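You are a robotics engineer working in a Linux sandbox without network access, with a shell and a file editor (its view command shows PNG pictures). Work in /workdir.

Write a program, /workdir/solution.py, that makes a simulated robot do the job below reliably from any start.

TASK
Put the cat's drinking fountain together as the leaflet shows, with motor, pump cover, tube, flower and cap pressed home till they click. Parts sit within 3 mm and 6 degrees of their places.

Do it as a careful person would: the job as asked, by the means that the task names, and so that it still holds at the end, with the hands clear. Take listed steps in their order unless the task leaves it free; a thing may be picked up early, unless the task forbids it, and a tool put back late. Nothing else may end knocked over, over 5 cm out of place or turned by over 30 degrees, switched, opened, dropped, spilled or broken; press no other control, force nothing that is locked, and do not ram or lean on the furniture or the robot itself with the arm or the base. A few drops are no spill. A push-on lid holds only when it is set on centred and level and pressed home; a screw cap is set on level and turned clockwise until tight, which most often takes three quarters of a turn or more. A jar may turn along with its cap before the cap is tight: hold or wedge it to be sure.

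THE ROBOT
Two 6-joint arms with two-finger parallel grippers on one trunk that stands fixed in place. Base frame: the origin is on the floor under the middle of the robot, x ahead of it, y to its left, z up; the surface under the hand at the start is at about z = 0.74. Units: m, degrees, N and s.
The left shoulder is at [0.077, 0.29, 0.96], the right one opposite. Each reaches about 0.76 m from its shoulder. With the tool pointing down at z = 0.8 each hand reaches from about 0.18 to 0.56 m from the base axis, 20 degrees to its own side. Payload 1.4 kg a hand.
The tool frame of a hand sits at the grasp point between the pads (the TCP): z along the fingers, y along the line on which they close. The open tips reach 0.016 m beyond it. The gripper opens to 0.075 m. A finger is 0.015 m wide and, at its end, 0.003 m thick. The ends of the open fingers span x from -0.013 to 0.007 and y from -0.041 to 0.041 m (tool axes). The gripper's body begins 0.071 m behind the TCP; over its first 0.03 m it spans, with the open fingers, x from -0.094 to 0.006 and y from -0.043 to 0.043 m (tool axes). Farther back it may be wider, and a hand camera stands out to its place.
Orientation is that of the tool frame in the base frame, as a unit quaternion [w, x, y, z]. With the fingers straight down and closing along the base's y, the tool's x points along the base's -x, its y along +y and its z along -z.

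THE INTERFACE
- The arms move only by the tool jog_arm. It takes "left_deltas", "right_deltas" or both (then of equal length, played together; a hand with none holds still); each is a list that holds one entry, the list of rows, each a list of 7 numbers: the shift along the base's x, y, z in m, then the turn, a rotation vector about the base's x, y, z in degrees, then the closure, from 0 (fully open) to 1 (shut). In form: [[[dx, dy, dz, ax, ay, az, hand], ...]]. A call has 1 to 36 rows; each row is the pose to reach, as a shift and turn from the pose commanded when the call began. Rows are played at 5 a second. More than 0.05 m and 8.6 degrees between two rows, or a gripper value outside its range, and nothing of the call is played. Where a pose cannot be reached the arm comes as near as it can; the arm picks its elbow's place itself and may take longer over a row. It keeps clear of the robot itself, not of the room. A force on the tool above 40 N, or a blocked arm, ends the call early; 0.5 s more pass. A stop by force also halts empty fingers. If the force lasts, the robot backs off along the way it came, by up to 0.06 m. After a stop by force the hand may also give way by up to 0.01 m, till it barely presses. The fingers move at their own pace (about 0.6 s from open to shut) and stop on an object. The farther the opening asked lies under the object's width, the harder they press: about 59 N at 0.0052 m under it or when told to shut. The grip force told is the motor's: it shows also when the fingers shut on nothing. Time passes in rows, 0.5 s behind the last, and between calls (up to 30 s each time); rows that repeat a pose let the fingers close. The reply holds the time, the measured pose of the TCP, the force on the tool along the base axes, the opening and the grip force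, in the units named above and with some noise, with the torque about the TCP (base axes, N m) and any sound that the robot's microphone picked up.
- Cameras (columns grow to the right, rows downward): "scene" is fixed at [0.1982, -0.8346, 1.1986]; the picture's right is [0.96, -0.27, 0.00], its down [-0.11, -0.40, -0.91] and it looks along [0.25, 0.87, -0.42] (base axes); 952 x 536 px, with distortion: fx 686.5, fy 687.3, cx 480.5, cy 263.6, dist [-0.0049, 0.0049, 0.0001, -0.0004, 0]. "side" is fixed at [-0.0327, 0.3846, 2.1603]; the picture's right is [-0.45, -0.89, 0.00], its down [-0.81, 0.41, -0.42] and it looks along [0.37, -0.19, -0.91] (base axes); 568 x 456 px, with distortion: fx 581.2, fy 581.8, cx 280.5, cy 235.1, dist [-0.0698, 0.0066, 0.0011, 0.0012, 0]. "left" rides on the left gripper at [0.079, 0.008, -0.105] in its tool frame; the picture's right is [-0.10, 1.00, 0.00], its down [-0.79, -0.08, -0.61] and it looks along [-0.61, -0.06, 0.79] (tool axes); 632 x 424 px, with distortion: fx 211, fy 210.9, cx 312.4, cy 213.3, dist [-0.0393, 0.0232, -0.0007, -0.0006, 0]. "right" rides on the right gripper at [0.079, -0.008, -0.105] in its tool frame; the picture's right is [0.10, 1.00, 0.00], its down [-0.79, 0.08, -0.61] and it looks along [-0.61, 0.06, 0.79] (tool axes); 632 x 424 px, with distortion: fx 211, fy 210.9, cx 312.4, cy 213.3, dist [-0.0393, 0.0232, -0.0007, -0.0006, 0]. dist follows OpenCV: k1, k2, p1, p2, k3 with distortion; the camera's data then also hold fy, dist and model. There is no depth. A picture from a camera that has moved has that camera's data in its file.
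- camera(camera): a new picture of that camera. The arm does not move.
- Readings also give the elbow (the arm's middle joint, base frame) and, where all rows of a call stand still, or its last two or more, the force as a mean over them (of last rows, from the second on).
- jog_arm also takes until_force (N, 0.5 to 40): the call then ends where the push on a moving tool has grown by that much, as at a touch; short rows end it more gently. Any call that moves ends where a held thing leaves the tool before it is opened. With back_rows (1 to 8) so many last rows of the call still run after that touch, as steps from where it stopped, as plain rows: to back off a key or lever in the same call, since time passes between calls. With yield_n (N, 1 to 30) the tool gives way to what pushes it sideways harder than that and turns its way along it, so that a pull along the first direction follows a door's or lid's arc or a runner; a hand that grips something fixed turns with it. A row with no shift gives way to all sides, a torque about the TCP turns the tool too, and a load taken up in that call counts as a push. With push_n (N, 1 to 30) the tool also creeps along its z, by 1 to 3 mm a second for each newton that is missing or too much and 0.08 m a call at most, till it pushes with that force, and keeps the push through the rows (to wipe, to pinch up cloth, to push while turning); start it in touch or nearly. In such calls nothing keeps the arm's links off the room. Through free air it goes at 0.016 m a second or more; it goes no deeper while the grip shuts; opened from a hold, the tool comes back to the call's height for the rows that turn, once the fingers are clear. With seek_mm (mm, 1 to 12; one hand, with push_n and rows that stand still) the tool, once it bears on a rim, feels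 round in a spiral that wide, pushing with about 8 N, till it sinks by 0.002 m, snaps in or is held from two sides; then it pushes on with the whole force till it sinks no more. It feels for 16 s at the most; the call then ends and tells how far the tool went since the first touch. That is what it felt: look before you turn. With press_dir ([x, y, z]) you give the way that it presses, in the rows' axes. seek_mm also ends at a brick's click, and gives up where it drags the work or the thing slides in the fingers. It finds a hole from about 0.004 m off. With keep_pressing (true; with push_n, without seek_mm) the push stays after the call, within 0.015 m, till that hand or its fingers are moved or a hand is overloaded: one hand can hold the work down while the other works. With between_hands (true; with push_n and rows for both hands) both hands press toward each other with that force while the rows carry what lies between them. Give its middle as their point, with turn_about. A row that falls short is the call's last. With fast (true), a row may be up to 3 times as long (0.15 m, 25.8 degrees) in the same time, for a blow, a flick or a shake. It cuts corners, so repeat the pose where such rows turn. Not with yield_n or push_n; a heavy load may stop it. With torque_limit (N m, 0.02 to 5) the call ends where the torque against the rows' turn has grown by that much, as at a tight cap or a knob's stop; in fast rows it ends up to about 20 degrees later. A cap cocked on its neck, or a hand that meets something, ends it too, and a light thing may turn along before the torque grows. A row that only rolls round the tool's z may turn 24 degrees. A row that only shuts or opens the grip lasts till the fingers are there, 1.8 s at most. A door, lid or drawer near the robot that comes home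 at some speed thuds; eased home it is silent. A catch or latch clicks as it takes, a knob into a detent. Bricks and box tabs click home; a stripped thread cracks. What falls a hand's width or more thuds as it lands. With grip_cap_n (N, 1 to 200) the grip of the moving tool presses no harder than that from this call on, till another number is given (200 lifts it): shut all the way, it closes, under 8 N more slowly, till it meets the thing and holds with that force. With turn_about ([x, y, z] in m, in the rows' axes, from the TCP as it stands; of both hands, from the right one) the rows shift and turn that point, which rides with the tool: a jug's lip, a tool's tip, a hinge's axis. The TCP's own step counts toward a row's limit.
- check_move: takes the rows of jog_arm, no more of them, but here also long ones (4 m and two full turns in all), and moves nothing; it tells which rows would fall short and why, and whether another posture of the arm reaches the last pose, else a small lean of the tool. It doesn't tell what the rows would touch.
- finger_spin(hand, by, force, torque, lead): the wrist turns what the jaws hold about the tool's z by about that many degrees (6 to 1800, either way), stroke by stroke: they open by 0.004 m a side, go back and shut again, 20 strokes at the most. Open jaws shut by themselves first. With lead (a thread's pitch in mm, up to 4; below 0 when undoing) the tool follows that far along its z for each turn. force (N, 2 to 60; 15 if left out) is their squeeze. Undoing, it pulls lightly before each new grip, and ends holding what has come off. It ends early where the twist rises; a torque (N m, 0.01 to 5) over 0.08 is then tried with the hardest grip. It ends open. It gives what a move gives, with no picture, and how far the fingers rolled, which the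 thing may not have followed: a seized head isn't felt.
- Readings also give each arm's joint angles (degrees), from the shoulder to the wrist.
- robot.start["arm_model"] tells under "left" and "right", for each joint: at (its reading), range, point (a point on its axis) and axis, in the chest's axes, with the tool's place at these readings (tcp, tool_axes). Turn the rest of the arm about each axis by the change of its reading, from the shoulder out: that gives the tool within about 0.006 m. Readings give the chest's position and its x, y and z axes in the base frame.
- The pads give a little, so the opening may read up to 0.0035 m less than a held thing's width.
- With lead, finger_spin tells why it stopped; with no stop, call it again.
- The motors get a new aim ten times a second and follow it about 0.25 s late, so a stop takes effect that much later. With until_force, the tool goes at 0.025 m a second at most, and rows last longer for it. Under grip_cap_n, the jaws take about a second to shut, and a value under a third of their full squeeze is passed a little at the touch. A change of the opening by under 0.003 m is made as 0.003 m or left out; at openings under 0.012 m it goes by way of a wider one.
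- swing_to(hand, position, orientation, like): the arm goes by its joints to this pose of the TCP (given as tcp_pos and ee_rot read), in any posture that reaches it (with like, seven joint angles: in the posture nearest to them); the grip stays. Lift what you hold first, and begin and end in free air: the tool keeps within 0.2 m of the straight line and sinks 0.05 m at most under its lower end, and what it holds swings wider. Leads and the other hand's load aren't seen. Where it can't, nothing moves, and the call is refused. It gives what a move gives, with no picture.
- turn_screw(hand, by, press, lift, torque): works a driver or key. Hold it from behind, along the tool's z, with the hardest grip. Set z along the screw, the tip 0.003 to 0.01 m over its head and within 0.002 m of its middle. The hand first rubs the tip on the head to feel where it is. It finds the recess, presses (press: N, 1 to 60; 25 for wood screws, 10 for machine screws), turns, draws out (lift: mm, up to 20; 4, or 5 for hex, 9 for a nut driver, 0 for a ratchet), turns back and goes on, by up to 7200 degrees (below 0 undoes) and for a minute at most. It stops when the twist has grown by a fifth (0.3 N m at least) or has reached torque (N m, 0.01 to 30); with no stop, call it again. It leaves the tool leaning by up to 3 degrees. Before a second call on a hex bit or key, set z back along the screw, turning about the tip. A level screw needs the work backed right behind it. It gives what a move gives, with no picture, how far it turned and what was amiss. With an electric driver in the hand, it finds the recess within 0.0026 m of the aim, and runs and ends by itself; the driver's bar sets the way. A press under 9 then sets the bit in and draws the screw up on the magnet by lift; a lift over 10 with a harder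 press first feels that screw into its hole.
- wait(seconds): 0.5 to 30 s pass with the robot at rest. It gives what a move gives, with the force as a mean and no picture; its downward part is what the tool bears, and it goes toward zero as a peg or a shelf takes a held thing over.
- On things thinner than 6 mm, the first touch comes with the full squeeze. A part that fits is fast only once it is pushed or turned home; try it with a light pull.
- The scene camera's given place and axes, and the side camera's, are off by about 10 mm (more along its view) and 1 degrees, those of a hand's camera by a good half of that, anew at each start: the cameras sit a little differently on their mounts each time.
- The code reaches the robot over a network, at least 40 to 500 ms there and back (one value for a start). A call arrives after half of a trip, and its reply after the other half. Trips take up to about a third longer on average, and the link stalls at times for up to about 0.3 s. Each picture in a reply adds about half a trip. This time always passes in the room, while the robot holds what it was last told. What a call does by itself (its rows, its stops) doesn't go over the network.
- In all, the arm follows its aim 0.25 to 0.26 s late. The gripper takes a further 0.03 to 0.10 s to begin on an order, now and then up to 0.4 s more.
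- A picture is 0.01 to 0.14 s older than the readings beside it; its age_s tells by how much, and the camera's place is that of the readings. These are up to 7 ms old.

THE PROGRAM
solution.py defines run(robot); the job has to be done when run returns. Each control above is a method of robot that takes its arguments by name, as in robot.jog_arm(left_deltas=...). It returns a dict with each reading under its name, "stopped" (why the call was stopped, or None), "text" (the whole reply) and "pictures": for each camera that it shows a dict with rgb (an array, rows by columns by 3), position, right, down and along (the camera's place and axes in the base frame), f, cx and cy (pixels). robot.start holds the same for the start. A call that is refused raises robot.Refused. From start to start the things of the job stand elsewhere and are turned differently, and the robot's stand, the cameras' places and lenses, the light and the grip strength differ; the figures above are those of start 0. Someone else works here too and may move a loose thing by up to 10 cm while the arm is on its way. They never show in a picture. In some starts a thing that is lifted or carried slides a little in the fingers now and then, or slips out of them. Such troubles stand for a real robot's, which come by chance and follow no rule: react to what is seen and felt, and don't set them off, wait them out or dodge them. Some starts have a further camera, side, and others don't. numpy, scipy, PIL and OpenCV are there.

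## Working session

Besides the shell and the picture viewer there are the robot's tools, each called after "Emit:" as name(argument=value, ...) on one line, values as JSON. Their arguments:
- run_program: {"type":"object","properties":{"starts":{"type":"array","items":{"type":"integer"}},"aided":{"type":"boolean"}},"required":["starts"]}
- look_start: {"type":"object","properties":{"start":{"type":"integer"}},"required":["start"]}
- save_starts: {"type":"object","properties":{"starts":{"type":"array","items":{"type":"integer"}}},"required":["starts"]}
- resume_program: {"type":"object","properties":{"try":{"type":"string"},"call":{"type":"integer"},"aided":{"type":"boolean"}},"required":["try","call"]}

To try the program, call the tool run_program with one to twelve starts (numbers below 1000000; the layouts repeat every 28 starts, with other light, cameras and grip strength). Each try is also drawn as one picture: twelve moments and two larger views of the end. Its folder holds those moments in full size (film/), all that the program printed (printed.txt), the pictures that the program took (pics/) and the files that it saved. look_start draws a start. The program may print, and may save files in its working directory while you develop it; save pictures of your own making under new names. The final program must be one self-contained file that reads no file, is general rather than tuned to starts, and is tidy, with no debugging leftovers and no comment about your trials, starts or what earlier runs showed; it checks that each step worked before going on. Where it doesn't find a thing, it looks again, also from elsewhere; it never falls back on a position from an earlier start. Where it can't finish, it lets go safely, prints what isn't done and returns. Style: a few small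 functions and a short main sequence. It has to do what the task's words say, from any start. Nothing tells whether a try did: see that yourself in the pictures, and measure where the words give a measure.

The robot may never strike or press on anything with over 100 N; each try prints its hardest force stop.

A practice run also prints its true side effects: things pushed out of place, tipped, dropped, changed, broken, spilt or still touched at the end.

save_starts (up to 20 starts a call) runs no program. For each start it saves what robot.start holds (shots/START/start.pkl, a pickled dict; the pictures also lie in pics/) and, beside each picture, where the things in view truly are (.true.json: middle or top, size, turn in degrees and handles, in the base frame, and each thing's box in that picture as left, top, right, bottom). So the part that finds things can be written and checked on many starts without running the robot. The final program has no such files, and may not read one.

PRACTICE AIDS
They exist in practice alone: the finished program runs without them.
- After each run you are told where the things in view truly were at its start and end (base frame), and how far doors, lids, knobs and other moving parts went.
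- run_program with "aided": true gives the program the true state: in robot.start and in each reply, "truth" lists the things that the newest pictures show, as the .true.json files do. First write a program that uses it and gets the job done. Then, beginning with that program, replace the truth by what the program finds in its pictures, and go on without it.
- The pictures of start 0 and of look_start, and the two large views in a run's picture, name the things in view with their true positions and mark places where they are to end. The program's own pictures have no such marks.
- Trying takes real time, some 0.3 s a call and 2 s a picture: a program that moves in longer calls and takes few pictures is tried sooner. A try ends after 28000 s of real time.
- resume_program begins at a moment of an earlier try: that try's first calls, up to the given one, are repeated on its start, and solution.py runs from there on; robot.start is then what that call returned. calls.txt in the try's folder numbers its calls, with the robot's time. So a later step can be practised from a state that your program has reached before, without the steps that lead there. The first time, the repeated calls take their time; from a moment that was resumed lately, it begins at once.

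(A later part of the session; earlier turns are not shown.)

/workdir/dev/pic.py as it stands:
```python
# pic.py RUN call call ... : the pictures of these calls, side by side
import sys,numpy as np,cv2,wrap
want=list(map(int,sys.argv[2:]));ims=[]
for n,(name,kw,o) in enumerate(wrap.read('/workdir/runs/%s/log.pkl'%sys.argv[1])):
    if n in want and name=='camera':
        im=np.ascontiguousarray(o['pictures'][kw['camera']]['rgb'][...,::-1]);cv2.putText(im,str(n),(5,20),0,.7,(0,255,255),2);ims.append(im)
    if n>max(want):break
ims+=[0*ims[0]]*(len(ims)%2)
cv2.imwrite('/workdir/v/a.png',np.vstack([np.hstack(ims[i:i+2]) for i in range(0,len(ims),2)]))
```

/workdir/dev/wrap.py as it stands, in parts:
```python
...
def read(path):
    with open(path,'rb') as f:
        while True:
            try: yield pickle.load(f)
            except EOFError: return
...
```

```bash
cd /workdir/dev; cat > fx.py <<'EOF'
import sys,numpy as np
from wrap import read
run,a,b=sys.argv[1],int(sys.argv[2]),int(sys.argv[3])
np.set_printoptions(precision=1,suppress=True,linewidth=200)
for n,(name,kw,o) in enumerate(read(f'/workdir/runs/{run}/log.pkl')):
    if n>b: break
    if n<a: continue
    s=f'#{n} {name[:3]} '
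    if name=='jog_arm':
        h='left' if 'left_deltas' in kw else 'right'
        d=np.array(kw[h+'_deltas'][0][-1])
        s+=f"{h[0]} d{d[:3]*1000} r{d[3:6]} p{np.array(o[h+'_tcp_pos'])*1000} F{np.array(o.get(h+'_mean force',o[h+'_ft_force']))} T{np.round(o[h+'_wrist_torque'],2).tolist()} j{np.array(o[h+'_joint angles'])[[1,3,4,5]]}"
    for u in o.get('truth') or []:
        if u['name'] in('pump cover','riser tube','flower spout','bubbler cap','drinking dish','fountain basin'):
            s+=f" {u['name'].split()[-1][:3]}{(np.array(u['centre'])*1000).round().astype(int).tolist()}t{u['tilt']}"
    print(s)
EOF
PYTHONPATH=.:$PYTHONPATH timeout 200 python fx.py 038_start133 1069 1082;PYTHONPATH=.:$PYTHONPATH timeout 200 python fx.py 038_start133 1195 1218
```

```text
#1069 cam  bas[525, 22, 775]t0 dis[526, 22, 830]t0 cov[525, 22, 789]t0 tub[525, 22, 832]t0 spo[525, 22, 871]t0 cap[527, 24, 894]t1
#1070 jog r d[ 0.6 -0.5  0.5] r[ 0.2 -0.5 -0.2] p[523.9  16.  904.1] F[2.7 1.9 0.3] T[-0.01, 0.01, 0.02] j[46.1 61.2 38.3 89.8] bas[525, 22, 775]t0 dis[526, 22, 830]t0 cov[525, 22, 789]t0 tub[525, 22, 832]t0 spo[525, 22, 871]t0 cap[527, 24, 895]t1
#1071 jog r d[ 0.5 -0.5 -0.4] r[ 0.2 -0.1 -0.1] p[524.9  15.5 903.7] F[-0.1 -0.2 -0. ] T[-0.01, 0.01, 0.0] j[45.7 62.1 37.3 89.8] bas[525, 22, 775]t0 dis[526, 22, 830]t0 cov[525, 22, 789]t0 tub[525, 22, 832]t0 spo[525, 22, 871]t0 cap[527, 24, 895]t1
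#1072 cam  bas[525, 22, 775]t0 dis[526, 22, 830]t0 cov[525, 22, 789]t0 tub[525, 22, 832]t0 spo[525, 22, 871]t0 cap[527, 24, 895]t1
#1073 jog r d[-0.  -0.  -6.4] r[ 0. -0. -0.] p[526.7  15.5 900.6] F[0.4 0.7 3.5] T[-0.02, 0.06, -0.02] j[46.  62.6 36.3 89.8] bas[525, 22, 775]t0 dis[526, 22, 830]t0 cov[525, 22, 789]t0 tub[525, 22, 832]t0 spo[525, 22, 871]t0 cap[529, 25, 893]t2
#1074 jog r d[-0.  -0.  -3.5] r[ 0. -0.  0.] p[530.8  20.5 901. ] F[1.7 1.2 5.1] T[0.01, 0.02, 0.01] j[45.9 63.3 33.9 89.8] bas[525, 22, 775]t0 dis[527, 23, 830]t0 cov[526, 22, 790]t1 tub[527, 23, 834]t1 spo[527, 23, 872]t1 cap[535, 29, 894]t4
#1075 jog r d[-11.6  -7.9  -9.9] r[-2.  3.  0.] p[529.   19.6 899.3] F[-0.1 -0.4  8.8] T[0.03, 0.0, 0.03] j[45.5 64.4 33.4 89.9] bas[525, 22, 775]t0 dis[527, 23, 830]t0 cov[526, 22, 790]t0 tub[526, 22, 833]t1 spo[526, 23, 872]t1 cap[534, 28, 894]t4
#1076 jog r d[-8.4 -5.7 -8.2] r[-1.5  2.2  0. ] p[527.8  17.3 897.9] F[ 0.9  1.2 12.2] T[0.0, 0.02, 0.0] j[45.3 64.9 33.5 89.9] bas[525, 22, 775]t0 dis[527, 23, 830]t0 cov[526, 22, 790]t0 tub[526, 22, 833]t0 spo[526, 22, 872]t0 cap[533, 28, 894]t4
#1077 jog r d[11.5  7.8 12.9] r[ 2.1 -3.1 -0. ] p[528.1  17.2 900.2] F[0.5 0.8 5.5] T[-0.02, 0.01, 0.0] j[45.6 63.7 34.7 89.9] bas[525, 22, 775]t0 dis[526, 22, 830]t0 cov[526, 22, 790]t0 tub[525, 22, 833]t0 spo[525, 22, 872]t0 cap[532, 27, 894]t3
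#1078 jog r d[8.1 5.4 8. ] r[ 1.4 -2.1 -0. ] p[529.5  18.4 901.5] F[-0.7 -0.1  2.1] T[0.02, -0.01, 0.0] j[45.9 63.  34.9 89.8] bas[525, 22, 775]t0 dis[526, 22, 830]t0 cov[526, 22, 790]t0 tub[526, 22, 833]t0 spo[526, 22, 872]t0 cap[533, 27, 894]t3
#1079 jog r d[4.9 2.6 0. ] r[ 0.  0. -0.] p[532.6  18.8 901.6] F[-3.2 -2.1  1.4] T[0.01, 0.0, -0.03] j[47.1 60.7 36.4 89.8] bas[525, 22, 775]t0 dis[526, 22, 830]t0 cov[526, 22, 791]t2 tub[527, 23, 834]t2 spo[528, 23, 872]t2 cap[535, 28, 894]t2
#1080 cam  bas[525, 22, 775]t0 dis[526, 22, 830]t0 cov[526, 22, 791]t2 tub[527, 23, 834]t2 spo[528, 23, 872]t2 cap[535, 28, 894]t2
#1081 jog r d[0. 0. 4.] r[-0. -0. -0.] p[530.7  17.9 902.2] F[-1.5 -0.8 -0.3] T[0.04, -0.01, 0.01] j[47.4 59.8 37.9 89.8] bas[525, 22, 775]t0 dis[526, 22, 830]t0 cov[525, 22, 790]t0 tub[525, 22, 833]t0 spo[525, 22, 872]t0 cap[533, 27, 894]t1
#1082 jog r d[-3.9 -2.1  5.2] r[ 0.2 -0.3  0. ] p[527.4  15.9 906.5] F[3.6 2.3 0.1] T[0.02, -0.06, 0.03] j[46.1 61.  37.8 89.8] bas[525, 22, 775]t0 dis[526, 22, 830]t0 cov[525, 22, 790]t0 tub[525, 22, 833]t0 spo[525, 22, 872]t0 cap[530, 25, 898]t1
#1195 cam  bas[525, 22, 775]t0 dis[527, 23, 830]t0 cov[526, 22, 790]t0 tub[526, 22, 834]t0 spo[526, 22, 872]t0 cap[526, 23, 887]t0
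#1196 jog l d[0. 0. 0.] r[0. 0. 0.] p[524.6  26.1 913.3] F[-1.6  0.8 -0.4] T[0.01, 0.0, -0.03] j[46.6 56.2 48.9 92.6] bas[525, 22, 775]t0 dis[527, 23, 830]t0 cov[526, 22, 790]t0 tub[526, 22, 834]t0 spo[526, 22, 872]t0 cap[526, 23, 887]t0
#1197 jog l d[ 0.  -0.  -2.5] r[-0. -0.  0.] p[523.5  26.3 910.8] F[ 2.1 -1.8  0.7] T[0.01, -0.02, 0.01] j[46.5 56.9 48.5 92.6] bas[525, 22, 775]t0 dis[527, 23, 830]t0 cov[526, 22, 790]t0 tub[526, 22, 833]t0 spo[526, 22, 872]t0 cap[526, 23, 886]t0
#1198 jog l d[ 0.  -0.  -2.5] r[ 0.  0. -0.] p[525.9  26.3 910.1] F[ 1.9 -1.   2.6] T[0.04, 0.05, -0.02] j[46.5 57.2 47.7 92.6] bas[525, 22, 775]t0 dis[527, 23, 830]t0 cov[526, 22, 790]t1 tub[527, 22, 833]t1 spo[527, 22, 872]t1 cap[527, 22, 886]t1
#1199 jog l d[ 0.  -0.  -2.5] r[ 0.  0. -0.] p[527.4  25.6 909.7] F[ 2.7 -2.2  5.2] T[0.0, 0.01, 0.01] j[46.3 57.8 46.7 92.6] bas[525, 22, 775]t0 dis[527, 22, 830]t0 cov[526, 22, 790]t2 tub[527, 21, 833]t2 spo[528, 21, 872]t2 cap[529, 21, 886]t2
#1200 jog l d[-9.5  5.2 -5.9] r[ 1.3  2.4 -0.1] p[524.5  26.9 908.4] F[ 1.4 -1.4  7.8] T[-0.01, -0.03, -0.03] j[45.6 59.3 46.1 92.5] bas[525, 22, 775]t0 dis[527, 22, 830]t0 cov[526, 22, 790]t1 tub[526, 22, 833]t1 spo[527, 22, 872]t1 cap[527, 22, 886]t1
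#1201 jog l d[-4.5  2.5 -4.2] r[ 0.6  1.1 -0. ] p[524.4  28.1 907.6] F[ 1.6 -1.2  9.9] T[0.03, -0.03, 0.0] j[45.5 59.5 46.1 92.4] bas[525, 22, 775]t0 dis[527, 22, 830]t0 cov[526, 22, 790]t0 tub[526, 22, 833]t0 spo[526, 23, 872]t1 cap[527, 23, 886]t1
#1202 jog l d[-3.5  2.  -3.8] r[ 0.5  0.9 -0. ] p[524.3  27.9 906.5] F[ 1.  -0.6 11.7] T[-0.01, -0.01, 0.01] j[45.4 60.1 45.6 92.3] bas[525, 22, 775]t0 dis[527, 22, 830]t0 cov[526, 22, 790]t1 tub[526, 22, 833]t1 spo[527, 22, 872]t1 cap[527, 22, 886]t1
#1203 jog l d[-3.3  1.8 -3.7] r[ 0.4  0.8 -0. ] p[524.2  27.7 905. ] F[ 1.1 -0.6 14.1] T[0.02, -0.06, -0.01] j[45.2 60.9 44.8 92.5] bas[525, 22, 775]t0 dis[527, 22, 830]t0 cov[526, 22, 790]t2 tub[527, 22, 833]t2 spo[528, 22, 871]t2 cap[528, 22, 885]t3
#1204 jog l d[-4.7  2.5 -4.3] r[ 0.6  1.2 -0. ] p[521.7  27.7 903.2] F[-0.7  0.1 16.6] T[-0.01, -0.06, 0.03] j[45.4 60.7 45.5 92.1] bas[525, 22, 775]t0 dis[527, 22, 830]t0 cov[525, 22, 789]t0 tub[526, 22, 832]t0 spo[526, 22, 871]t0 cap[526, 22, 884]t0
#1205 jog l d[-3.3  2.1 -3.8] r[0.5 0.8 0. ] p[521.7  28.6 902.3] F[-0.7 -0.7 18.7] T[-0.06, -0.07, 0.04] j[45.3 61.  45.3 92.1] bas[525, 22, 775]t0 dis[527, 22, 830]t0 cov[525, 22, 789]t0 tub[526, 22, 832]t0 spo[526, 22, 871]t0 cap[526, 22, 884]t0
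#1206 jog l d[-3.6  2.  -3.8] r[ 0.5  0.9 -0. ] p[520.9  28.9 900.8] F[-1.6  0.3 20.2] T[-0.07, -0.06, -0.01] j[45.5 60.8 45.6 92.1] bas[525, 22, 775]t0 dis[527, 22, 830]t0 cov[525, 22, 789]t0 tub[526, 22, 832]t0 spo[526, 22, 871]t0 cap[526, 22, 884]t0
#1207 jog l d[-2.   1.1 -3.2] r[ 0.3  0.5 -0. ] p[519.8  29.  899.2] F[-2.6  0.8 22.6] T[-0.03, -0.11, 0.01] j[45.3 61.5 45.2 92.3] bas[525, 22, 775]t0 dis[527, 22, 830]t0 cov[525, 22, 789]t0 tub[526, 22, 832]t0 spo[526, 22, 871]t0 cap[526, 22, 884]t0
#1208 jog l d[-4.1  2.1 -3.9] r[ 0.5  1.  -0. ] p[519.2  28.4 896.8] F[-2.4  1.2 23.7] T[-0.09, -0.1, 0.02] j[45.4 61.8 44.9 92.2] bas[525, 22, 775]t0 dis[527, 22, 830]t0 cov[526, 22, 789]t0 tub[526, 22, 832]t0 spo[526, 22, 871]t0 cap[526, 22, 884]t0
#1209 jog l d[-1.3  0.7 -3. ] r[ 0.2  0.3 -0. ] p[519.1  29.3 894.2] F[-2.1  0.9 24.4] T[-0.06, -0.13, 0.02] j[45.8 61.6 45.1 92.2] bas[525, 22, 775]t0 dis[527, 22, 830]t0 cov[526, 22, 789]t0 tub[526, 22, 832]t0 spo[526, 22, 871]t0 cap[526, 22, 884]t0
#1210 jog l d[ 27.2 -15.   23.1] r[-3.8 -6.9  0.2] p[524.6  26.6 904.5] F[-3.   1.3 13.3] T[-0.04, -0.01, 0.01] j[45.2 60.9 44.6 92.1] bas[525, 22, 775]t0 dis[527, 22, 830]t0 cov[526, 22, 789]t1 tub[526, 22, 832]t1 spo[527, 21, 871]t1 cap[527, 21, 884]t1
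#1211 jog l d[ 4.8 -2.6  8. ] r[-0.6 -1.2  0. ] p[524.1  26.7 906. ] F[-1.3 -0.3  7.8] T[-0.02, 0.04, 0.0] j[45.4 60.1 45.4 92.2] bas[525, 22, 775]t0 dis[527, 22, 830]t0 cov[526, 22, 789]t0 tub[526, 22, 832]t0 spo[526, 22, 871]t0 cap[526, 22, 884]t0
#1212 jog l d[ 7.1 -3.9  7.3] r[-1.  -1.8  0. ] p[526.   26.3 907.6] F[ 1.2 -1.2  3.9] T[0.0, -0.03, -0.02] j[45.7 59.4 45.7 92.4] bas[525, 22, 775]t0 dis[527, 22, 830]t0 cov[526, 22, 789]t1 tub[527, 22, 832]t1 spo[527, 22, 871]t1 cap[527, 22, 884]t1
#1213 jog l d[ 2.7 -3.5  0. ] r[ 0. -0. -0.] p[529.1  23.  908. ] F[-1.8  1.4  3.1] T[-0.01, 0.01, -0.01] j[46.7 57.5 46.3 92.6] bas[525, 22, 775]t0 dis[526, 22, 830]t0 cov[526, 22, 790]t0 tub[526, 22, 833]t0 spo[526, 22, 872]t1 cap[527, 22, 885]t1
#1214 jog l d[-0.1  0.1  8. ] r[-0. -0.  0.] p[526.8  24.2 912.1] F[-1.9  1.7 -0.8] T[0.0, 0.03, -0.01] j[47.2 55.5 48.8 92.6] bas[525, 22, 775]t0 dis[526, 22, 830]t0 cov[526, 22, 790]t0 tub[526, 22, 833]t0 spo[526, 22, 872]t0 cap[526, 22, 885]t0
#1215 jog l d[0. 0. 0.] r[0. 0. 0.] p[527.2  25.  912.5] F[ 0.8 -0.3  0.3] T[0.01, -0.02, -0.02] j[47.2 55.5 48.8 92.5] bas[525, 22, 775]t0 dis[526, 22, 830]t0 cov[526, 22, 790]t0 tub[526, 22, 833]t0 spo[526, 22, 872]t0 cap[526, 22, 885]t0
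#1216 jog l d[-0.1  0.1 11.2] r[ 0.  0. -0.] p[526.4  24.6 921.8] F[-1.1  0.6 -1.2] T[0.0, -0.02, 0.02] j[47.2 53.3 50.9 92.5] bas[525, 22, 775]t0 dis[526, 22, 830]t0 cov[526, 22, 790]t0 tub[526, 22, 833]t0 spo[526, 22, 872]t0 cap[526, 22, 885]t0
#1217 cam  bas[525, 22, 775]t0 dis[526, 22, 830]t0 cov[526, 22, 790]t0 tub[526, 22, 833]t0 spo[526, 22, 872]t0 cap[526, 22, 885]t0
#1218 jog l d[-3.1 -0.7 20.7] r[ 0.6  0.  -0.3] p[524.1  25.3 942.9] F[ 0.4 -0.2 -0.1] T[0.01, 0.02, -0.01] j[48.  46.9 57.2 93.1] bas[525, 22, 775]t0 dis[526, 22, 830]t0 cov[526, 22, 790]t0 tub[526, 22, 833]t0 spo[526, 22, 872]t0 cap[526, 22, 885]t0
```

```bash
cd /workdir/dev; PYTHONPATH=.:$PYTHONPATH timeout 200 python pic.py 038_start133 1072 1080 1195 1217
```

```text
(no output)
```

```bash
cd /workdir/runs; grep "heard" 038_start133/trace.txt | cut -c1-200; cat 038_start133/printed.txt | tail -20 | cut -c1-250; echo; grep -l "pop" */trace.txt | wc -l; grep "heard.*pop" 03*/trace.txt 02[5-9]*/trace.txt | cut -c1-200
```

```text
#204    jog l press [519.   25.1 773.6] lag [-13.1   8.8 -19.7] F 20.5 w 38.2 relerr [ 1.8 -0.1  2.4] foot 5.2/8 tilt 1.5/0 heard: snap
#282    jog l press [520.1  24.1 793.5] lag [-10.4   6.1 -11.8] F 14.4 w 38.8 relerr [ 1.5 -0.   2.2] foot 29.5/32 tilt 0.7/0 heard: snap
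#505    jog l press [520.8  23.  811.6] lag [-10.9   5.9 -15.7] F 17.0 w 22.4  heard: snap
#1041    jog l press [515.6  23.8 889.1] lag [-18.    8.9 -19.3] F 19.1 w 17.0  heard: snap
#1074    jog r sink [523.9  19.7 905.5] lag [-5.8 -4.3 -6.2] F 5.1 w 20.7 relerr [ 3.1  1.  -0.2] foot 146.6/146 tilt 1.4/4 heard: pop
#1204    jog l press [515.5  22.8 905.4] lag [-23.2  15.7 -18.9] F 16.6 w 4.1  heard: snap
Trying again: the basin is not where it was
Trying again: the left arm was stopped
Trying again: the left arm was stopped
Not fitted: cap
calls 1764 real 2933 cpu 102

17
036_start122/trace.txt:#709    jog l steer [474.8  85.4 828.2] lag [-3.7 -5.4  1.4] F 0.4 w 40.3 relerr [ 1.9 -2.6 -1. ] foot 67.1/66 tilt 0.1/1 heard: pop
038_start133/trace.txt:#1074    jog r sink [523.9  19.7 905.5] lag [-5.8 -4.3 -6.2] F 5.1 w 20.7 relerr [ 3.1  1.  -0.2] foot 146.6/146 tilt 1.4/4 heard: pop
038_start139/trace.txt:#938    jog l sink [488.6 204.2 894.7] lag [-15.5   2.9 -10.5] F 2.6 w 9.5 relerr [1.2 0.7 1.8] foot 119.1/118 tilt 1.1/3 heard: pop
026_start21/trace.txt:#979    jog r press [520.3 -56.  888.4] lag [-15.7  -8.3 -18.9] F 20.4 w 16.9  heard: snap, pop
026_start26/trace.txt:#943    jog r sink [517.5  71.4 904.4] lag [-2.8 -1.1 -5.1] F 5.6 w 20.7 relerr [1.6 0.6 0.2] foot 144.7/145 tilt 1.0/1 heard: pop
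026_start44/trace.txt:#819    jog l unload [476.7  48.2 896.2] lag [ 7.5 -4.7  2.7] F 2.5 w 9.4 relerr [ 1.9 -1.6  0.4] foot 120.4/120 tilt 0.6/0 heard: pop
026_start55/trace.txt:#973    jog l steer [493.  206.1 902.1] lag [-5.2  6.5 -1.5] F -0.2 w 9.4 relerr [-0.9  0.8 -0.8] foot 125.9/122 tilt 0.2/8 heard: pop
029_start82/trace.txt:#564    jog l steer [531.6 101.4 810.2] lag [ 1.3 -1.4  1.3] F -0.3 w 26.9 relerr [-0.3 -1.1 -1.6] foot 23.0/22 tilt 0.9/1 heard: pop
```

View /workdir/v/a.png

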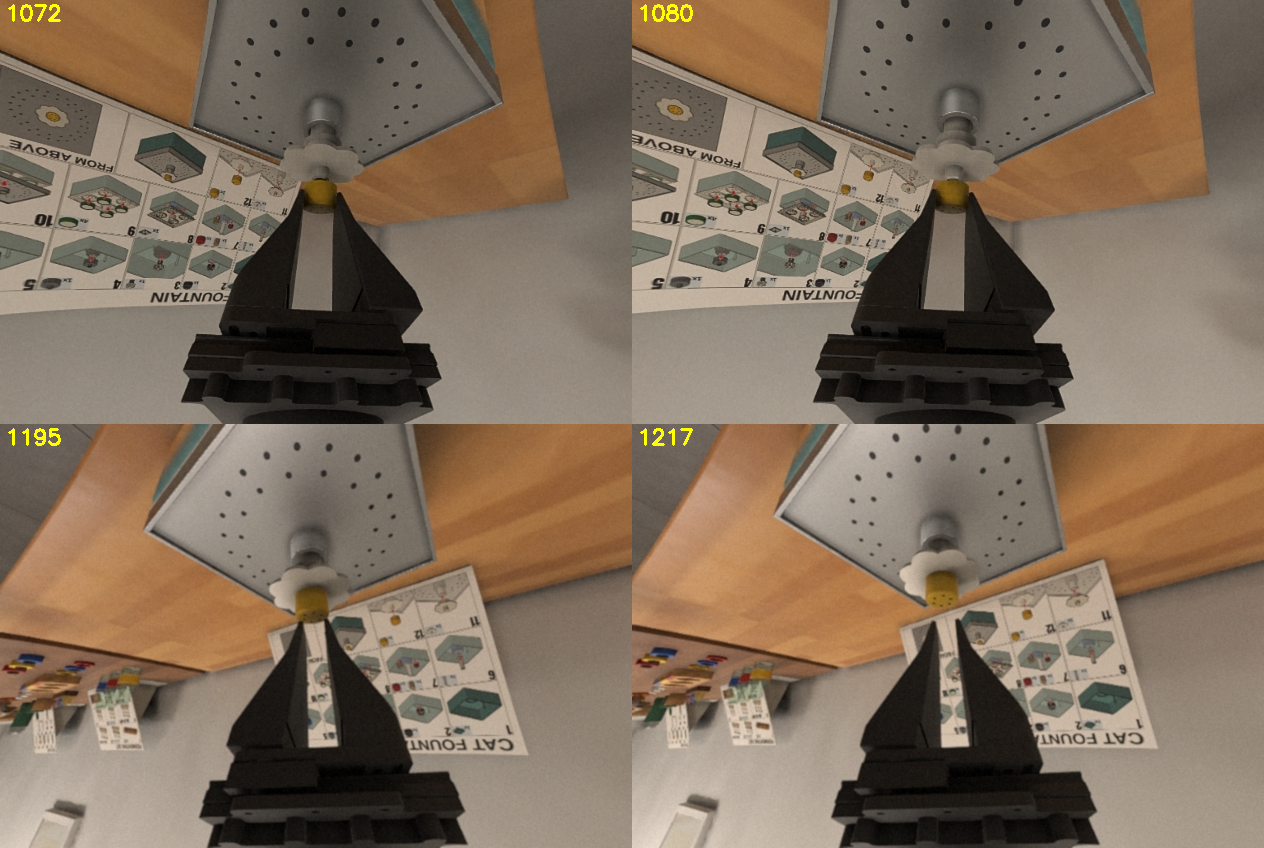

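```bash
cd /workdir/runs; for r in $(grep -l "heard.*pop" */trace.txt | cut -d/ -f1); do echo "== $r $(tail -3 $r/printed.txt | grep -v calls | tail -1 | cut -c1-80)"; grep "heard" $r/trace.txt | sed 's/relerr.*heard/heard/;s/jog //;s/\[[^]]*\] lag//' | tr -s ' ' | awk '/pop/{p=1} p' | cut -c1-110; done
```

```text
== 015_start0 Trying again: the flower does not go home
#965 l sink [ 2.9 -1.7 15.3] F 20.1 w 9.5 heard: snap, pop
#1039 r sink [ 2.6 6.2 20.1] F 21.4 w 20.7 heard: snap
== 015_start19 fountain.Trouble: too many tries
#1150 l sink [ 0.6 -1.8 14.5] F 21.9 w 9.2 heard: pop
== 015_start2 Trying again: the left hand met something
#1041 r sink [ 1.8 1.4 14.9] F 20.4 w 9.3 heard: snap, pop
#1071 r sink [ 2.9 3.3 12.8] F 13.8 w 20.7 heard: snap
== 021_start4 Not fitted: flower, cap
#897 r press [ -0.2 1.2 -13.3] F 18.6 w 16.6 heard: snap, pop
== 021_start5 Not fitted: tube, cartridge, float, filter holder, filter, filter, filter, filte
#376 l unload [-0. -0.3 -2.4] F 4.2 w 16.6 heard: pop
== 022_start4 Not fitted: dish, flower, cap
#419 l bear_down [-3.9 2.5 -8.6] F 11.5 w 10.7 heard: pop
#455 r bear_down [ -4.6 -2.1 -10.7] F 13.6 w 22.6 heard: snap
#847 r bear_down [ 0.1 -2.9 -5.8] F 5.8 w 27.4 heard: pop
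== 022_start5 The fountain is put together.
#435 r bear_down [ -4. -4.7 -17.1] F 25.1 w 11.0 heard: pop
#441 r bear_down [ -1.4 -2.9 -12.6] F 17.1 w 11.0 heard: snap
#868 l bear_down [ -6.8 4.6 -13.9] F 20.1 w 17.4 heard: snap
#947 l bear_down [ -6. 4.7 -12.1] F 16.1 w 3.0 heard: snap
== 024_start29 Not fitted: cap
#1213 r press [-16.4 -12.1 -12.8] F 4.7 w 3.5 heard: pop
#1261 r press [ -5.6 -6.2 -11.1] F 12.4 w 3.1 heard: snap
== 024_start49 The fountain is put together.
#1333 r press [-13.5 -6.6 -15. ] F 15.3 w 3.4 heard: snap, pop
#1334 r press [-14.1 -6.7 -17. ] F 16.9 w 3.4 heard: snap
== 026_start21 Not fitted: flower, cap
#979 r press [-15.7 -8.3 -18.9] F 20.4 w 16.9 heard: snap, pop
== 026_start26 The fountain is put together.
#943 r sink [-2.8 -1.1 -5.1] F 5.6 w 20.7 heard: pop
#945 r sink [ -4.7 -3.6 -10.4] F 9.4 w 20.7 heard: snap
#1013 l press [-15.8 6.5 -15.3] F 16.5 w 3.0 heard: snap
== 026_start44 Not fitted: flower, cap
#819 l unload [ 7.5 -4.7 2.7] F 2.5 w 9.4 heard: pop
#841 l press [-13.9 7.7 -14.6] F 18.2 w 17.5 heard: snap
== 026_start55 Not fitted: flower, cap
#973 l steer [-5.2 6.5 -1.5] F -0.2 w 9.4 heard: pop
#1009 l press [-2.1 0.1 -8.7] F 14.5 w 17.3 heard: snap
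== 029_start82 The fountain is put together.
#564 l steer [ 1.3 -1.4 1.3] F -0.3 w 26.9 heard: pop
#843 l press [-12.4 7. -13.7] F 16.4 w 22.8 heard: snap
#1480 l press [-22.8 11.1 -20.8] F 17.7 w 17.0 heard: snap
#1558 l press [-12.7 6. -11.7] F 12.8 w 4.8 heard: snap
== 036_start122 The fountain is put together.
#709 l steer [-3.7 -5.4 1.4] F 0.4 w 40.3 heard: pop
#814 l press [-15.1 7.5 -19.3] F 17.8 w 10.1 heard: snap
#1035 l press [-12. 7.1 -14.5] F 17.5 w 16.6 heard: snap
#1102 l press [-13.1 7.5 -11.3] F 9.0 w 4.5 heard: snap
== 038_start133 Not fitted: cap
#1074 r sink [-5.8 -4.3 -6.2] F 5.1 w 20.7 heard: pop
#1204 l press [-23.2 15.7 -18.9] F 16.6 w 4.1 heard: snap
== 038_start139 The fountain is put together.
#938 l sink [-15.5 2.9 -10.5] F 2.6 w 9.5 heard: pop
#939 l sink [ 0.8 -1.2 -0.7] F 3.4 w 9.5 heard: snap
#959 l press [ 0.9 0. -5.8] F 10.3 w 17.5 heard: snap
#1013 l press [ -0. -0.7 -10.1] F 14.7 w 3.6 heard: snap
```

```bash
cd /workdir/dev; cat > pz.py <<'EOF'
import sys,numpy as np
from wrap import read
run=sys.argv[1];rs=[tuple(map(int,a.split('-'))) for a in sys.argv[2:]]
np.set_printoptions(precision=1,suppress=True,linewidth=200)
last=None
for n,(name,kw,o) in enumerate(read(f'/workdir/runs/{run}/log.pkl')):
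    if n>rs[-1][1]: break
    if not any(a<=n<=b for a,b in rs): continue
    s=f'#{n} {name[:3]} '
    if name=='jog_arm':
        h='left' if 'left_deltas' in kw else 'right'
        s+=f"{h[0]} F{np.array(o.get(h+'_mean force',o[h+'_ft_force']))}"
    T={u['name']:u for u in o.get('truth') or []}
    for k in('pump motor','pump rotor','pump cover','pump sleeve','riser tube','flower spout','bubbler cap'):
        if k in T and abs(T[k]['centre'][0]-T.get('fountain basin',T[k])['centre'][0])<.02:
            u=T[k];s+=f" {k.split()[-1][:3]}{int(round(u['centre'][2]*1000))}t{u['tilt']}"
    import re
    s+=' '+' '.join(re.findall('heard:.*',o['text']))
    print(s)
EOF
PYTHONPATH=.:$PYTHONPATH timeout 200 python pz.py 038_start133 196-206 276-284 1072-1076 1202-1214 1755-1764
```

```text
#196 jog l F[-3.1  1.7  3.2] mot764t0 cov757t0 
#197 cam  mot764t0 cov757t0 
#198 jog l F[-2.4  1.2  6. ] mot764t0 cov757t0 
#199 jog l F[ 1.  -0.9  8.9] mot764t0 cov757t0 
#200 jog l F[-0.3  0.5 10.8] mot764t0 cov757t0 
#201 jog l F[ 0.6 -0.3 14.1] mot764t0 cov757t0 
#202 jog l F[ 0. -0. 17.] mot764t0 cov757t0 
#203 jog l F[-2.4  1.6 18.1] mot764t0 cov757t0 
#204 jog l F[ 0.2  0.3 20.5] mot763t0 cov757t0 heard: snap
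#205 jog l F[ 0.8 -0.6 11.9] mot763t0 cov757t0 
#206 jog l F[-4.1  2.   5.9] mot763t0 cov757t0 
#276 jog l F[ 1.9 -1.3  3.6] mot763t0 rot775t0 cov790t0 
#277 cam  mot763t0 rot775t0 cov790t0 
#278 jog l F[-3.   1.8  6.3] mot763t0 rot775t0 cov790t0 
#279 jog l F[ 1.  -0.6  9.5] mot763t0 rot775t0 cov790t1 
#280 jog l F[ 0.   0.2 10.9] mot763t0 rot775t0 cov790t1 
#281 jog l F[-2.2  1.6 11.9] mot763t0 rot775t0 cov790t1 
#282 jog l F[-0.7  0.1 14.4] mot763t0 rot775t0 cov789t0 heard: snap
#283 jog l F[ 1.1 -0.5  7.4] mot763t0 rot775t0 cov789t0 
#284 jog l F[-4.1  2.4  2.2] mot763t0 rot775t0 cov789t0 
#1072 cam  mot763t0 rot775t0 cov789t0 sle771t0 tub832t0 spo871t0 cap895t1 
#1073 jog r F[0.4 0.7 3.5] mot763t0 rot775t0 cov789t0 sle771t0 tub832t0 spo871t0 cap893t2 
#1074 jog r F[1.7 1.2 5.1] mot763t0 rot775t0 cov790t1 sle771t0 tub834t1 spo872t1 cap894t4 heard: pop
#1075 jog r F[-0.1 -0.4  8.8] mot763t0 rot775t0 cov790t0 sle771t0 tub833t1 spo872t1 cap894t4 
#1076 jog r F[ 0.9  1.2 12.2] mot763t0 rot775t0 cov790t0 sle771t0 tub833t0 spo872t0 cap894t4 
#1202 jog l F[ 1.  -0.6 11.7] mot763t0 rot775t0 cov790t1 sle771t0 tub833t1 spo872t1 cap886t1 
#1203 jog l F[ 1.1 -0.6 14.1] mot763t0 rot775t0 cov790t2 sle771t0 tub833t2 spo871t2 cap885t3 
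#1204 jog l F[-0.7  0.1 16.6] mot763t0 rot775t0 cov789t0 sle771t0 tub832t0 spo871t0 cap884t0 heard: snap
#1205 jog l F[-0.7 -0.7 18.7] mot763t0 rot775t0 cov789t0 sle771t0 tub832t0 spo871t0 cap884t0 
#1206 jog l F[-1.6  0.3 20.2] mot763t0 rot775t0 cov789t0 sle771t0 tub832t0 spo871t0 cap884t0 
#1207 jog l F[-2.6  0.8 22.6] mot763t0 rot775t0 cov789t0 sle771t0 tub832t0 spo871t0 cap884t0 
#1208 jog l F[-2.4  1.2 23.7] mot763t0 rot775t0 cov789t0 sle771t0 tub832t0 spo871t0 cap884t0 
#1209 jog l F[-2.1  0.9 24.4] mot763t0 rot775t0 cov789t0 sle771t0 tub832t0 spo871t0 cap884t0 
#1210 jog l F[-3.   1.3 13.3] mot763t0 rot775t0 cov789t1 sle771t0 tub832t1 spo871t1 cap884t1 
#1211 jog l F[-1.3 -0.3  7.8] mot763t0 rot775t0 cov789t0 sle771t0 tub832t0 spo871t0 cap884t0 
#1212 jog l F[ 1.2 -1.2  3.9] mot763t0 rot775t0 cov789t1 sle771t0 tub832t1 spo871t1 cap884t1 
#1213 jog l F[-1.8  1.4  3.1] mot763t0 rot775t0 cov790t0 sle771t0 tub833t0 spo872t1 cap885t1 
#1214 jog l F[-1.9  1.7 -0.8] mot763t0 rot775t0 cov790t0 sle771t0 tub833t0 spo872t0 cap885t0 
#1755 jog l F[-2.   1.3 24.1] mot763t0 rot775t0 cov790t2 sle771t0 tub833t2 spo871t2 cap884t2 
#1756 jog l F[-2.   1.4  9.4] mot763t0 rot775t0 cov790t3 sle771t0 tub833t3 spo872t3 cap885t3 
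#1757 jog l F[-2.5  2.2  5.5] mot763t0 rot775t0 cov790t3 sle771t0 tub833t3 spo872t3 cap885t3 
#1758 jog l F[-0.9  0.4  3.4] mot763t0 rot775t0 cov790t3 sle771t0 tub833t3 spo872t3 cap885t3 
#1759 jog l F[-4.3  2.6  3.9] mot763t0 rot775t0 cov790t3 sle771t0 tub833t3 spo872t3 cap885t4 
#1760 jog l F[-3.9  1.9 -0.5] mot763t0 rot775t0 cov790t0 sle771t0 tub833t0 spo872t0 cap885t0 
#1761 jog l F[ 0.3 -0.3 -0.1] mot763t0 rot775t0 cov790t0 sle771t0 tub833t0 spo872t0 cap885t0 
#1762 jog l F[-1.6  0.8  0. ] mot763t0 rot775t0 cov790t0 sle771t0 tub833t0 spo872t0 cap885t0 
#1763 cam  mot763t0 rot775t0 cov790t0 sle771t0 tub833t0 spo872t0 cap885t0 
#1764 jog l F[1.4 0.9 0.5] mot763t0 rot775t0 cov790t0 sle771t0 tub833t0 spo872t0 cap885t0 
```

```bash
cd /workdir/dev; export PYTHONPATH=.:$PYTHONPATH; for a in "036_start122 708-710 811-817" "029_start82 563-565 841-846" "026_start26 942-948" "038_start139 936-941" "024_start49 1331-1337" "024_start29 1211-1215 1259-1266"; do echo "== $a"; timeout 200 python pz.py $a 2>&1 | tail -14 | sed 's/rot[0-9]*t[0-9]* //;s/sle[0-9]*t[0-9]* //'; done
```

```text
== 036_start122 708-710 811-817
#708 cam  mot763t0 cov789t0 tub832t0 
#709 jog l F[-0.3  3.2  0.4] mot763t0 cov789t1 tub833t1 heard: pop
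#710 cam  mot763t0 cov789t1 tub833t1 
#811 jog l F[-0.9  0.6 11.3] mot763t0 cov790t0 tub833t0 
#812 jog l F[-2.1  1.  13.8] mot763t0 cov790t0 tub833t0 
#813 jog l F[-1.2  0.6 15.9] mot763t0 cov790t0 tub833t0 
#814 jog l F[-1.7  0.8 17.8] mot763t0 cov789t0 tub832t0 heard: snap
#815 jog l F[-1.4  0.9 10.5] mot763t0 cov789t0 tub832t0 
#816 jog l F[ 0.9 -0.3  5.6] mot763t0 cov789t0 tub832t0 
#817 jog l F[ 1.4 -0.8  2.5] mot763t0 cov789t0 tub832t0 
== 029_start82 563-565 841-846
#563 jog l F[2.5 2.4 2.2] mot763t0 cov789t0 tub832t0 
#564 jog l F[-2.9  0.8 -0.3] mot763t0 cov791t6 tub834t6 heard: pop
#565 jog l F[ 3.7 -1.3 -0.5] mot763t0 cov791t3 tub834t3 
#841 jog l F[-1.1  0.4 12.1] mot763t0 cov790t0 tub833t0 
#842 jog l F[-1.2  0.6 13.5] mot763t0 cov790t0 tub833t0 
#843 jog l F[-1.5  0.7 16.4] mot763t0 cov789t0 tub832t0 heard: snap
#844 jog l F[-2.1  1.1  7.5] mot763t0 cov789t0 tub832t0 
#845 jog l F[ 0.8 -0.3  4.8] mot763t0 cov789t0 tub832t0 
#846 jog l F[-1.2  0.6 -0.8] mot763t0 cov789t0 tub832t0 
== 026_start26 942-948
#942 jog r F[1.7 1.7 4.6] mot763t0 cov789t0 tub832t0 spo871t0 cap892t1 
#943 jog r F[1.  1.1 5.6] mot763t0 cov789t1 tub833t1 spo871t1 cap893t1 heard: pop
#944 jog r F[-0.  -0.1  6.6] mot763t0 cov789t0 tub832t0 spo871t0 cap892t1 
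#945 jog r F[-1.9 -1.6  9.4] mot763t0 cov789t0 tub832t0 spo871t0 cap892t1 heard: snap
#946 jog r F[-3.4 -2.1  1.7] mot763t0 cov789t0 tub832t0 spo871t0 cap892t1 
#947 cam  mot763t0 cov789t0 tub832t0 spo871t0 cap892t1 
#948 jog r F[-3.1 -2.3  0.5] mot763t0 cov789t0 tub832t0 spo871t0 cap892t1 
== 038_start139 936-941
#936 jog l F[-0.2  0.7  1. ] mot763t0 cov789t0 tub832t0 spo883t0 
#937 jog l F[-2.9  0.5  8.1] mot763t0 cov789t0 tub832t0 spo882t5 
#938 jog l F[1.1 0.1 2.6] mot763t0 cov790t1 tub833t1 spo874t3 heard: pop
#939 jog l F[-2.2  0.8  3.4] mot763t0 cov789t0 tub833t0 spo872t1 heard: snap
#940 jog l F[-2.5  1.2  6.7] mot763t0 cov789t0 tub833t0 spo872t1 
#941 jog l F[-1.6  0.6 -0.5] mot763t0 cov789t0 tub833t0 spo873t1 
== 024_start49 1331-1337
#1331 jog r F[ 0.1  0.3 12.7] mot763t0 cov789t0 tub832t0 spo871t0 cap885t0 
#1332 jog r F[-0.8 -0.4 14.1] mot763t0 cov789t0 tub832t0 spo871t0 cap885t1 
#1333 jog r F[-1.7 -1.1 15.3] mot763t0 cov789t1 tub832t1 spo871t1 cap884t1 heard: snap, pop
#1334 jog r F[-1.8 -0.6 16.9] mot763t0 cov789t0 tub832t0 spo871t0 cap884t0 heard: snap
#1335 jog r F[-3.4 -1.2 10.4] mot763t0 cov789t0 tub832t0 spo871t0 cap884t0 
#1336 jog r F[-4.  -1.9  4.3] mot763t0 cov789t0 tub832t0 spo871t0 cap884t0 
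#1337 jog r F[-3.7 -2.1  1.2] mot763t0 cov789t0 tub832t0 spo871t0 cap884t0 
== 024_start29 1211-1215 1259-1266
#1211 jog r F[-0.3  0.5 14.4] mot763t0 cov789t0 tub832t0 spo871t0 cap888t23 
#1212 jog r F[3.1 2.8 6.2] mot763t0 cov789t0 tub832t0 spo871t0 cap888t26 
#1213 jog r F[-0.1  0.3  4.7] mot763t0 cov791t4 tub834t4 spo872t4 cap890t29 heard: pop
#1214 jog r F[1.3 0.9 2. ] mot763t0 cov791t4 tub834t4 spo873t4 cap891t58 
#1215 jog r F[-0.5 -0.1  3.9] mot763t0 cov791t4 tub834t4 spo872t4 cap891t63 
#1259 jog r F[1.  1.1 9.3] mot763t0 cov790t0 tub833t0 spo872t0 cap886t1 
#1260 jog r F[ 0.7  0.7 11.5] mot763t0 cov790t0 tub833t0 spo872t0 cap886t4 
#1261 jog r F[ 0.8  0.5 12.4] mot763t0 cov790t0 tub833t0 spo872t0 cap885t0 heard: snap
#1262 jog r F[ 0.2  0.  14.1] mot763t0 cov790t1 tub833t1 spo872t1 cap885t1 
#1263 jog r F[ 0.1  0.1 16.8] mot763t0 cov790t2 tub833t2 spo871t3 cap885t2 
#1264 jog r F[-0.2  0.1 16.8] mot763t0 cov790t2 tub833t2 spo871t2 cap885t2 
#1265 jog r F[-1.5 -0.3 19.6] mot763t0 cov790t2 tub833t2 spo871t3 cap885t2 
#1266 jog r F[-2.6 -0.7 21.9] mot763t0 cov790t2 tub833t2 spo871t3 cap885t2 
```

```bash
cd /workdir/dev; export PYTHONPATH=.:$PYTHONPATH; timeout 200 python pz.py 038_start133 1218-1764 | sed 's/mot[0-9]*t[0-9]* rot[0-9]*t[0-9]* //;s/sle[0-9]*t[0-9]* //' | awk -F'[][]' '{n=split($2,a," "); if (a[3]>17) print}' | cut -c1-90 | head -70
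```

```text
#1241 jog l F[-0.2 -0.3 18.7] cov790t2 tub833t2 spo871t2 cap884t2 
#1242 jog l F[-1.   0.2 20.9] cov789t0 tub832t0 spo871t0 cap884t0 
#1243 jog l F[-1.5  1.  24.5] cov789t0 tub832t0 spo871t0 cap884t0 
#1244 jog l F[-0.8  0.3 24.8] cov789t0 tub832t0 spo871t0 cap884t0 
#1269 jog l F[-1.8  0.7 18. ] cov790t2 tub833t2 spo871t3 cap885t3 
#1270 jog l F[-0.8  0.9 19.4] cov790t2 tub833t2 spo871t2 cap884t2 
#1271 jog l F[-0.1  0.8 22.4] cov790t2 tub833t2 spo871t2 cap884t2 
#1272 jog l F[-1.4  1.2 23.7] cov790t2 tub833t2 spo871t2 cap884t2 
#1301 jog l F[-1.3  0.6 18.9] cov790t2 tub833t2 spo871t2 cap885t2 
#1302 jog l F[-1.4  0.4 20.6] cov790t2 tub833t2 spo871t2 cap885t2 
#1303 jog l F[-1.4  1.1 23.9] cov790t2 tub833t2 spo871t2 cap885t3 
#1304 jog l F[-1.8  1.3 24.2] cov789t0 tub832t0 spo871t0 cap884t0 
#1330 jog l F[-2.   0.9 17.1] cov790t2 tub833t2 spo871t2 cap885t2 
#1331 jog l F[-2.   1.3 19.7] cov790t2 tub833t2 spo871t2 cap885t2 
#1332 jog l F[-2.1  1.2 21.4] cov790t2 tub833t2 spo871t2 cap885t2 
#1333 jog l F[-2.6  1.5 23.6] cov790t2 tub833t2 spo871t2 cap885t2 
#1334 jog l F[-0.9  0.3 24.6] cov790t2 tub833t2 spo871t2 cap884t2 
#1367 jog l F[ 0.5  0.1 18.2] cov790t2 tub833t2 spo871t2 cap884t2 
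#1368 jog l F[-1.4  0.9 20. ] cov790t2 tub833t2 spo871t2 cap884t2 
#1369 jog l F[ 0.1  0.1 22.1] cov790t2 tub833t2 spo871t2 cap884t2 
#1370 jog l F[-1.   0.6 24.7] cov790t2 tub833t2 spo871t2 cap884t2 
#1371 jog l F[-0.7  0.5 26.6] cov789t0 tub832t0 spo871t0 cap884t0 
#1396 jog l F[-0.2 -0.1 18. ] cov790t2 tub833t2 spo871t2 cap885t3 
#1397 jog l F[-0.5  0.3 20. ] cov790t2 tub833t2 spo871t2 cap885t2 
#1398 jog l F[-0.5  0.2 22.6] cov790t2 tub833t2 spo871t2 cap885t2 
#1399 jog l F[-0.3  0.4 24.7] cov790t2 tub833t2 spo871t2 cap885t2 
#1400 jog l F[-1.9  1.3 24.4] cov789t0 tub832t0 spo871t0 cap884t0 
#1425 jog l F[-0.4  0.5 19.3] cov790t2 tub833t2 spo871t2 cap885t2 
#1426 jog l F[-0.3 -0.2 21.4] cov790t2 tub833t2 spo871t2 cap885t2 
#1427 jog l F[-0.4  0.1 23.5] cov790t2 tub833t2 spo871t2 cap885t2 
#1428 jog l F[-0.2  0.1 24.8] cov790t2 tub833t2 spo871t2 cap884t2 
#1429 jog l F[-0.2  0.1 25. ] cov790t2 tub833t2 spo871t2 cap884t2 
#1430 jog l F[-1.3  0.6 27. ] cov790t2 tub833t2 spo871t2 cap885t3 
#1457 jog l F[-0.8  0.4 18.8] cov790t2 tub833t2 spo871t2 cap885t3 
#1458 jog l F[-1.3  0.8 20.2] cov790t2 tub833t2 spo871t2 cap885t2 
#1459 jog l F[-2.2  1.  22.3] cov790t2 tub833t2 spo871t2 cap885t3 
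#1460 jog l F[-0.6  0.2 24.5] cov790t2 tub833t2 spo871t2 cap885t2 
#1461 jog l F[-0.9  0.4 24.9] cov790t2 tub833t2 spo871t2 cap884t2 
#1486 jog l F[ 0.4 -0.1 17.7] cov790t2 tub833t2 spo871t2 cap885t2 
#1487 jog l F[-0.6  0.3 19.6] cov790t2 tub833t2 spo871t2 cap884t2 
#1488 jog l F[-1.2  0.3 22.3] cov790t2 tub833t2 spo871t2 cap885t2 
#1489 jog l F[-0.7  0.4 24.6] cov790t2 tub833t2 spo871t2 cap885t2 
#1490 jog l F[-1.5  0.9 24.3] cov790t2 tub833t2 spo871t2 cap884t2 
#1515 jog l F[-1.4  0.7 18. ] cov790t2 tub833t2 spo871t2 cap885t2 
#1516 jog l F[-1.8  0.8 20.5] cov790t2 tub833t2 spo871t2 cap885t2 
#1517 jog l F[-1.9  1.3 22. ] cov790t2 tub833t2 spo871t2 cap885t2 
#1518 jog l F[-1.  -0.  24.7] cov790t2 tub833t2 spo871t2 cap885t2 
#1519 jog l F[-0.8  0.5 25. ] cov789t0 tub832t0 spo871t0 cap884t0 
#1543 jog l F[ 0.   0.3 19. ] cov790t2 tub833t2 spo871t2 cap885t2 
#1544 jog l F[-1.3  0.3 21.4] cov790t2 tub833t2 spo871t2 cap885t2 
#1545 jog l F[-1.   0.9 24. ] cov790t2 tub833t2 spo871t2 cap885t2 
#1546 jog l F[-1.9  1.3 24.4] cov789t0 tub832t0 spo871t0 cap884t0 
#1547 jog l F[-1.8  1.3 25.2] cov789t0 tub832t0 spo871t0 cap884t0 
#1548 jog l F[-2.4  1.8 29.3] cov789t0 tub832t0 spo871t0 cap884t1 
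#1574 jog l F[ 0.3  0.2 18.1] cov790t2 tub833t2 spo871t2 cap884t2 
#1575 jog l F[-0.2 -0.1 19.8] cov790t2 tub833t2 spo871t2 cap884t2 
#1576 jog l F[-0.5  0.3 22.7] cov790t2 tub833t2 spo871t2 cap885t2 
#1577 jog l F[-0.2  0.1 24.6] cov790t2 tub833t2 spo871t2 cap884t2 
#1601 jog l F[-1.1  0.6 19.5] cov790t2 tub833t2 spo871t2 cap885t3 
#1602 jog l F[-1.6  1.1 20.7] cov790t2 tub833t2 spo871t2 cap885t2 
#1603 jog l F[-1.   0.7 24.4] cov790t2 tub833t2 spo871t2 cap885t2 
#1604 jog l F[-1.9  1.4 24.2] cov789t0 tub832t0 spo871t0 cap884t0 
#1628 jog l F[-2.2  1.2 18.1] cov789t0 tub832t0 spo871t0 cap884t0 
#1629 jog l F[-1.2  0.8 21.2] cov789t0 tub832t0 spo871t0 cap884t0 
#1630 jog l F[-2.6  1.4 23.8] cov789t0 tub832t0 spo871t0 cap884t0 
#1631 jog l F[-2.5  1.3 23.9] cov789t0 tub832t0 spo871t0 cap884t0 
#1632 jog l F[-1.1  0.6 25.4] cov789t0 tub832t0 spo871t0 cap884t0 
#1633 jog l F[-1.7  1.3 26.9] cov789t0 tub832t0 spo871t0 cap884t0 
#1657 jog l F[-0.3  0.3 18.6] cov790t2 tub833t2 spo871t2 cap884t2 
#1658 jog l F[-0.5  0.6 20.8] cov790t2 tub833t2 spo871t2 cap885t2 
```

```bash
cd /workdir/runs; for r in 036_start122 029_start82 022_start4 022_start5 026_start21 026_start44 026_start55 024_start29 021_start4 026_start26 038_start139 024_start49; do echo "== $r"; grep "heard" $r/trace.txt | sed 's/.* F \([-0-9.]*\) w \([0-9.]*\).*heard:/\1N w\2/' | tr '\n' ';'; echo; done
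```

```text
== 036_start122
19.0N w38.5 snap;14.2N w38.9 snap;16.0N w22.7 snap;0.4N w40.3 pop;17.8N w10.1 snap;17.5N w16.6 snap;9.0N w4.5 snap;
== 029_start82
14.7N w39.1 snap;16.9N w38.8 snap;12.9N w22.4 snap;-0.3N w26.9 pop;16.4N w22.8 snap;17.7N w17.0 snap;12.8N w4.8 snap;
== 022_start4
19.7N w38.9 snap;11.9N w38.9 snap;15.2N w22.2 snap;11.5N w10.7 pop;13.6N w22.6 snap;5.8N w27.4 pop;
== 022_start5
15.9N w38.6 snap;10.5N w38.2 snap;18.0N w22.7 snap;25.1N w11.0 pop;17.1N w11.0 snap;20.1N w17.4 snap;16.1N w3.0 snap;
== 026_start21
15.5N w37.8 snap;24.5N w38.9 snap;14.9N w23.0 snap;20.4N w16.9 snap, pop;
== 026_start44
18.6N w38.2 snap;18.1N w38.6 snap;14.0N w23.0 snap;2.5N w9.4 pop;18.2N w17.5 snap;
== 026_start55
19.6N w38.1 snap;19.0N w38.4 snap;17.9N w22.8 snap;-0.2N w9.4 pop;14.5N w17.3 snap;
== 024_start29
15.4N w39.0 snap;17.7N w39.0 snap;13.6N w22.6 snap;16.5N w16.4 snap;4.7N w3.5 pop;12.4N w3.1 snap;
== 021_start4
18.9N w38.9 snap;12.3N w38.9 snap;14.6N w17.0 snap;18.6N w16.6 snap, pop;
== 026_start26
13.5N w38.9 snap;14.0N w38.9 snap;18.5N w22.6 snap;15.0N w16.6 snap;5.6N w20.7 pop;9.4N w20.7 snap;16.5N w3.0 snap;
== 038_start139
13.4N w38.3 snap;13.3N w38.5 snap;13.0N w22.8 snap;2.6N w9.5 pop;3.4N w9.5 snap;10.3N w17.5 snap;14.7N w3.6 snap;
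== 024_start49
18.0N w38.0 snap;12.1N w38.7 snap;13.7N w21.8 snap;18.2N w17.4 snap;15.3N w3.4 snap, pop;16.9N w3.4 snap;
```

```bash
cd /workdir/dev; export PYTHONPATH=.:$PYTHONPATH; for a in "026_start21 980-1600" "026_start44 842-1500" "026_start55 1010-1700" "024_start29 1262-1900"; do echo "== $a"; timeout 200 python pz.py $a 2>&1 | sed 's/mot[0-9]*t[0-9]* rot[0-9]*t[0-9]* //;s/sle[0-9]*t[0-9]* //' | awk -F'[][]' '{n=split($2,a," "); if (a[3]>22) print a[3], $3}' | grep "cov789" | sort -rn | head -5;  timeout 200 python pz.py $a 2>&1 | awk -F'[][]' '{n=split($2,a," "); if (a[3]>22) print a[3], $3}' | sort -rn | head -2; done
```

```text
== 026_start21 980-1600
23.6  cov789t1 tub832t1 spo871t1 
22.2  cov789t0 tub832t1 spo871t1 
34.9  mot763t0 rot775t0 cov790t3 sle771t0 tub833t3 spo872t3 
34.5  mot763t0 rot775t0 cov790t3 sle771t0 tub833t3 spo872t3 
== 026_start44 842-1500
35.8  mot763t0 rot775t0 cov790t3 sle771t0 tub833t3 spo872t3 cap748t0 
34.5  mot763t0 rot775t0 cov790t3 sle771t0 tub833t3 spo872t3 cap748t0 
== 026_start55 1010-1700
36.5  cov789t0 tub832t0 spo871t0 
36.2  cov789t0 tub832t0 spo871t0 
35.7  cov789t0 tub832t0 spo871t0 
35.3  cov789t0 tub832t0 spo871t0 
33.8  cov789t0 tub832t0 spo871t0 
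36.5  mot763t0 rot775t0 cov789t0 sle771t0 tub832t0 spo871t0 
36.2  mot763t0 rot775t0 cov789t0 sle771t0 tub832t0 spo871t0 
== 024_start29 1262-1900
36.1  mot763t0 rot775t0 cov790t3 sle771t0 tub833t3 spo872t3 cap885t4 
35.1  mot763t0 rot775t0 cov790t3 sle771t0 tub833t3 spo872t3 cap885t3 
```

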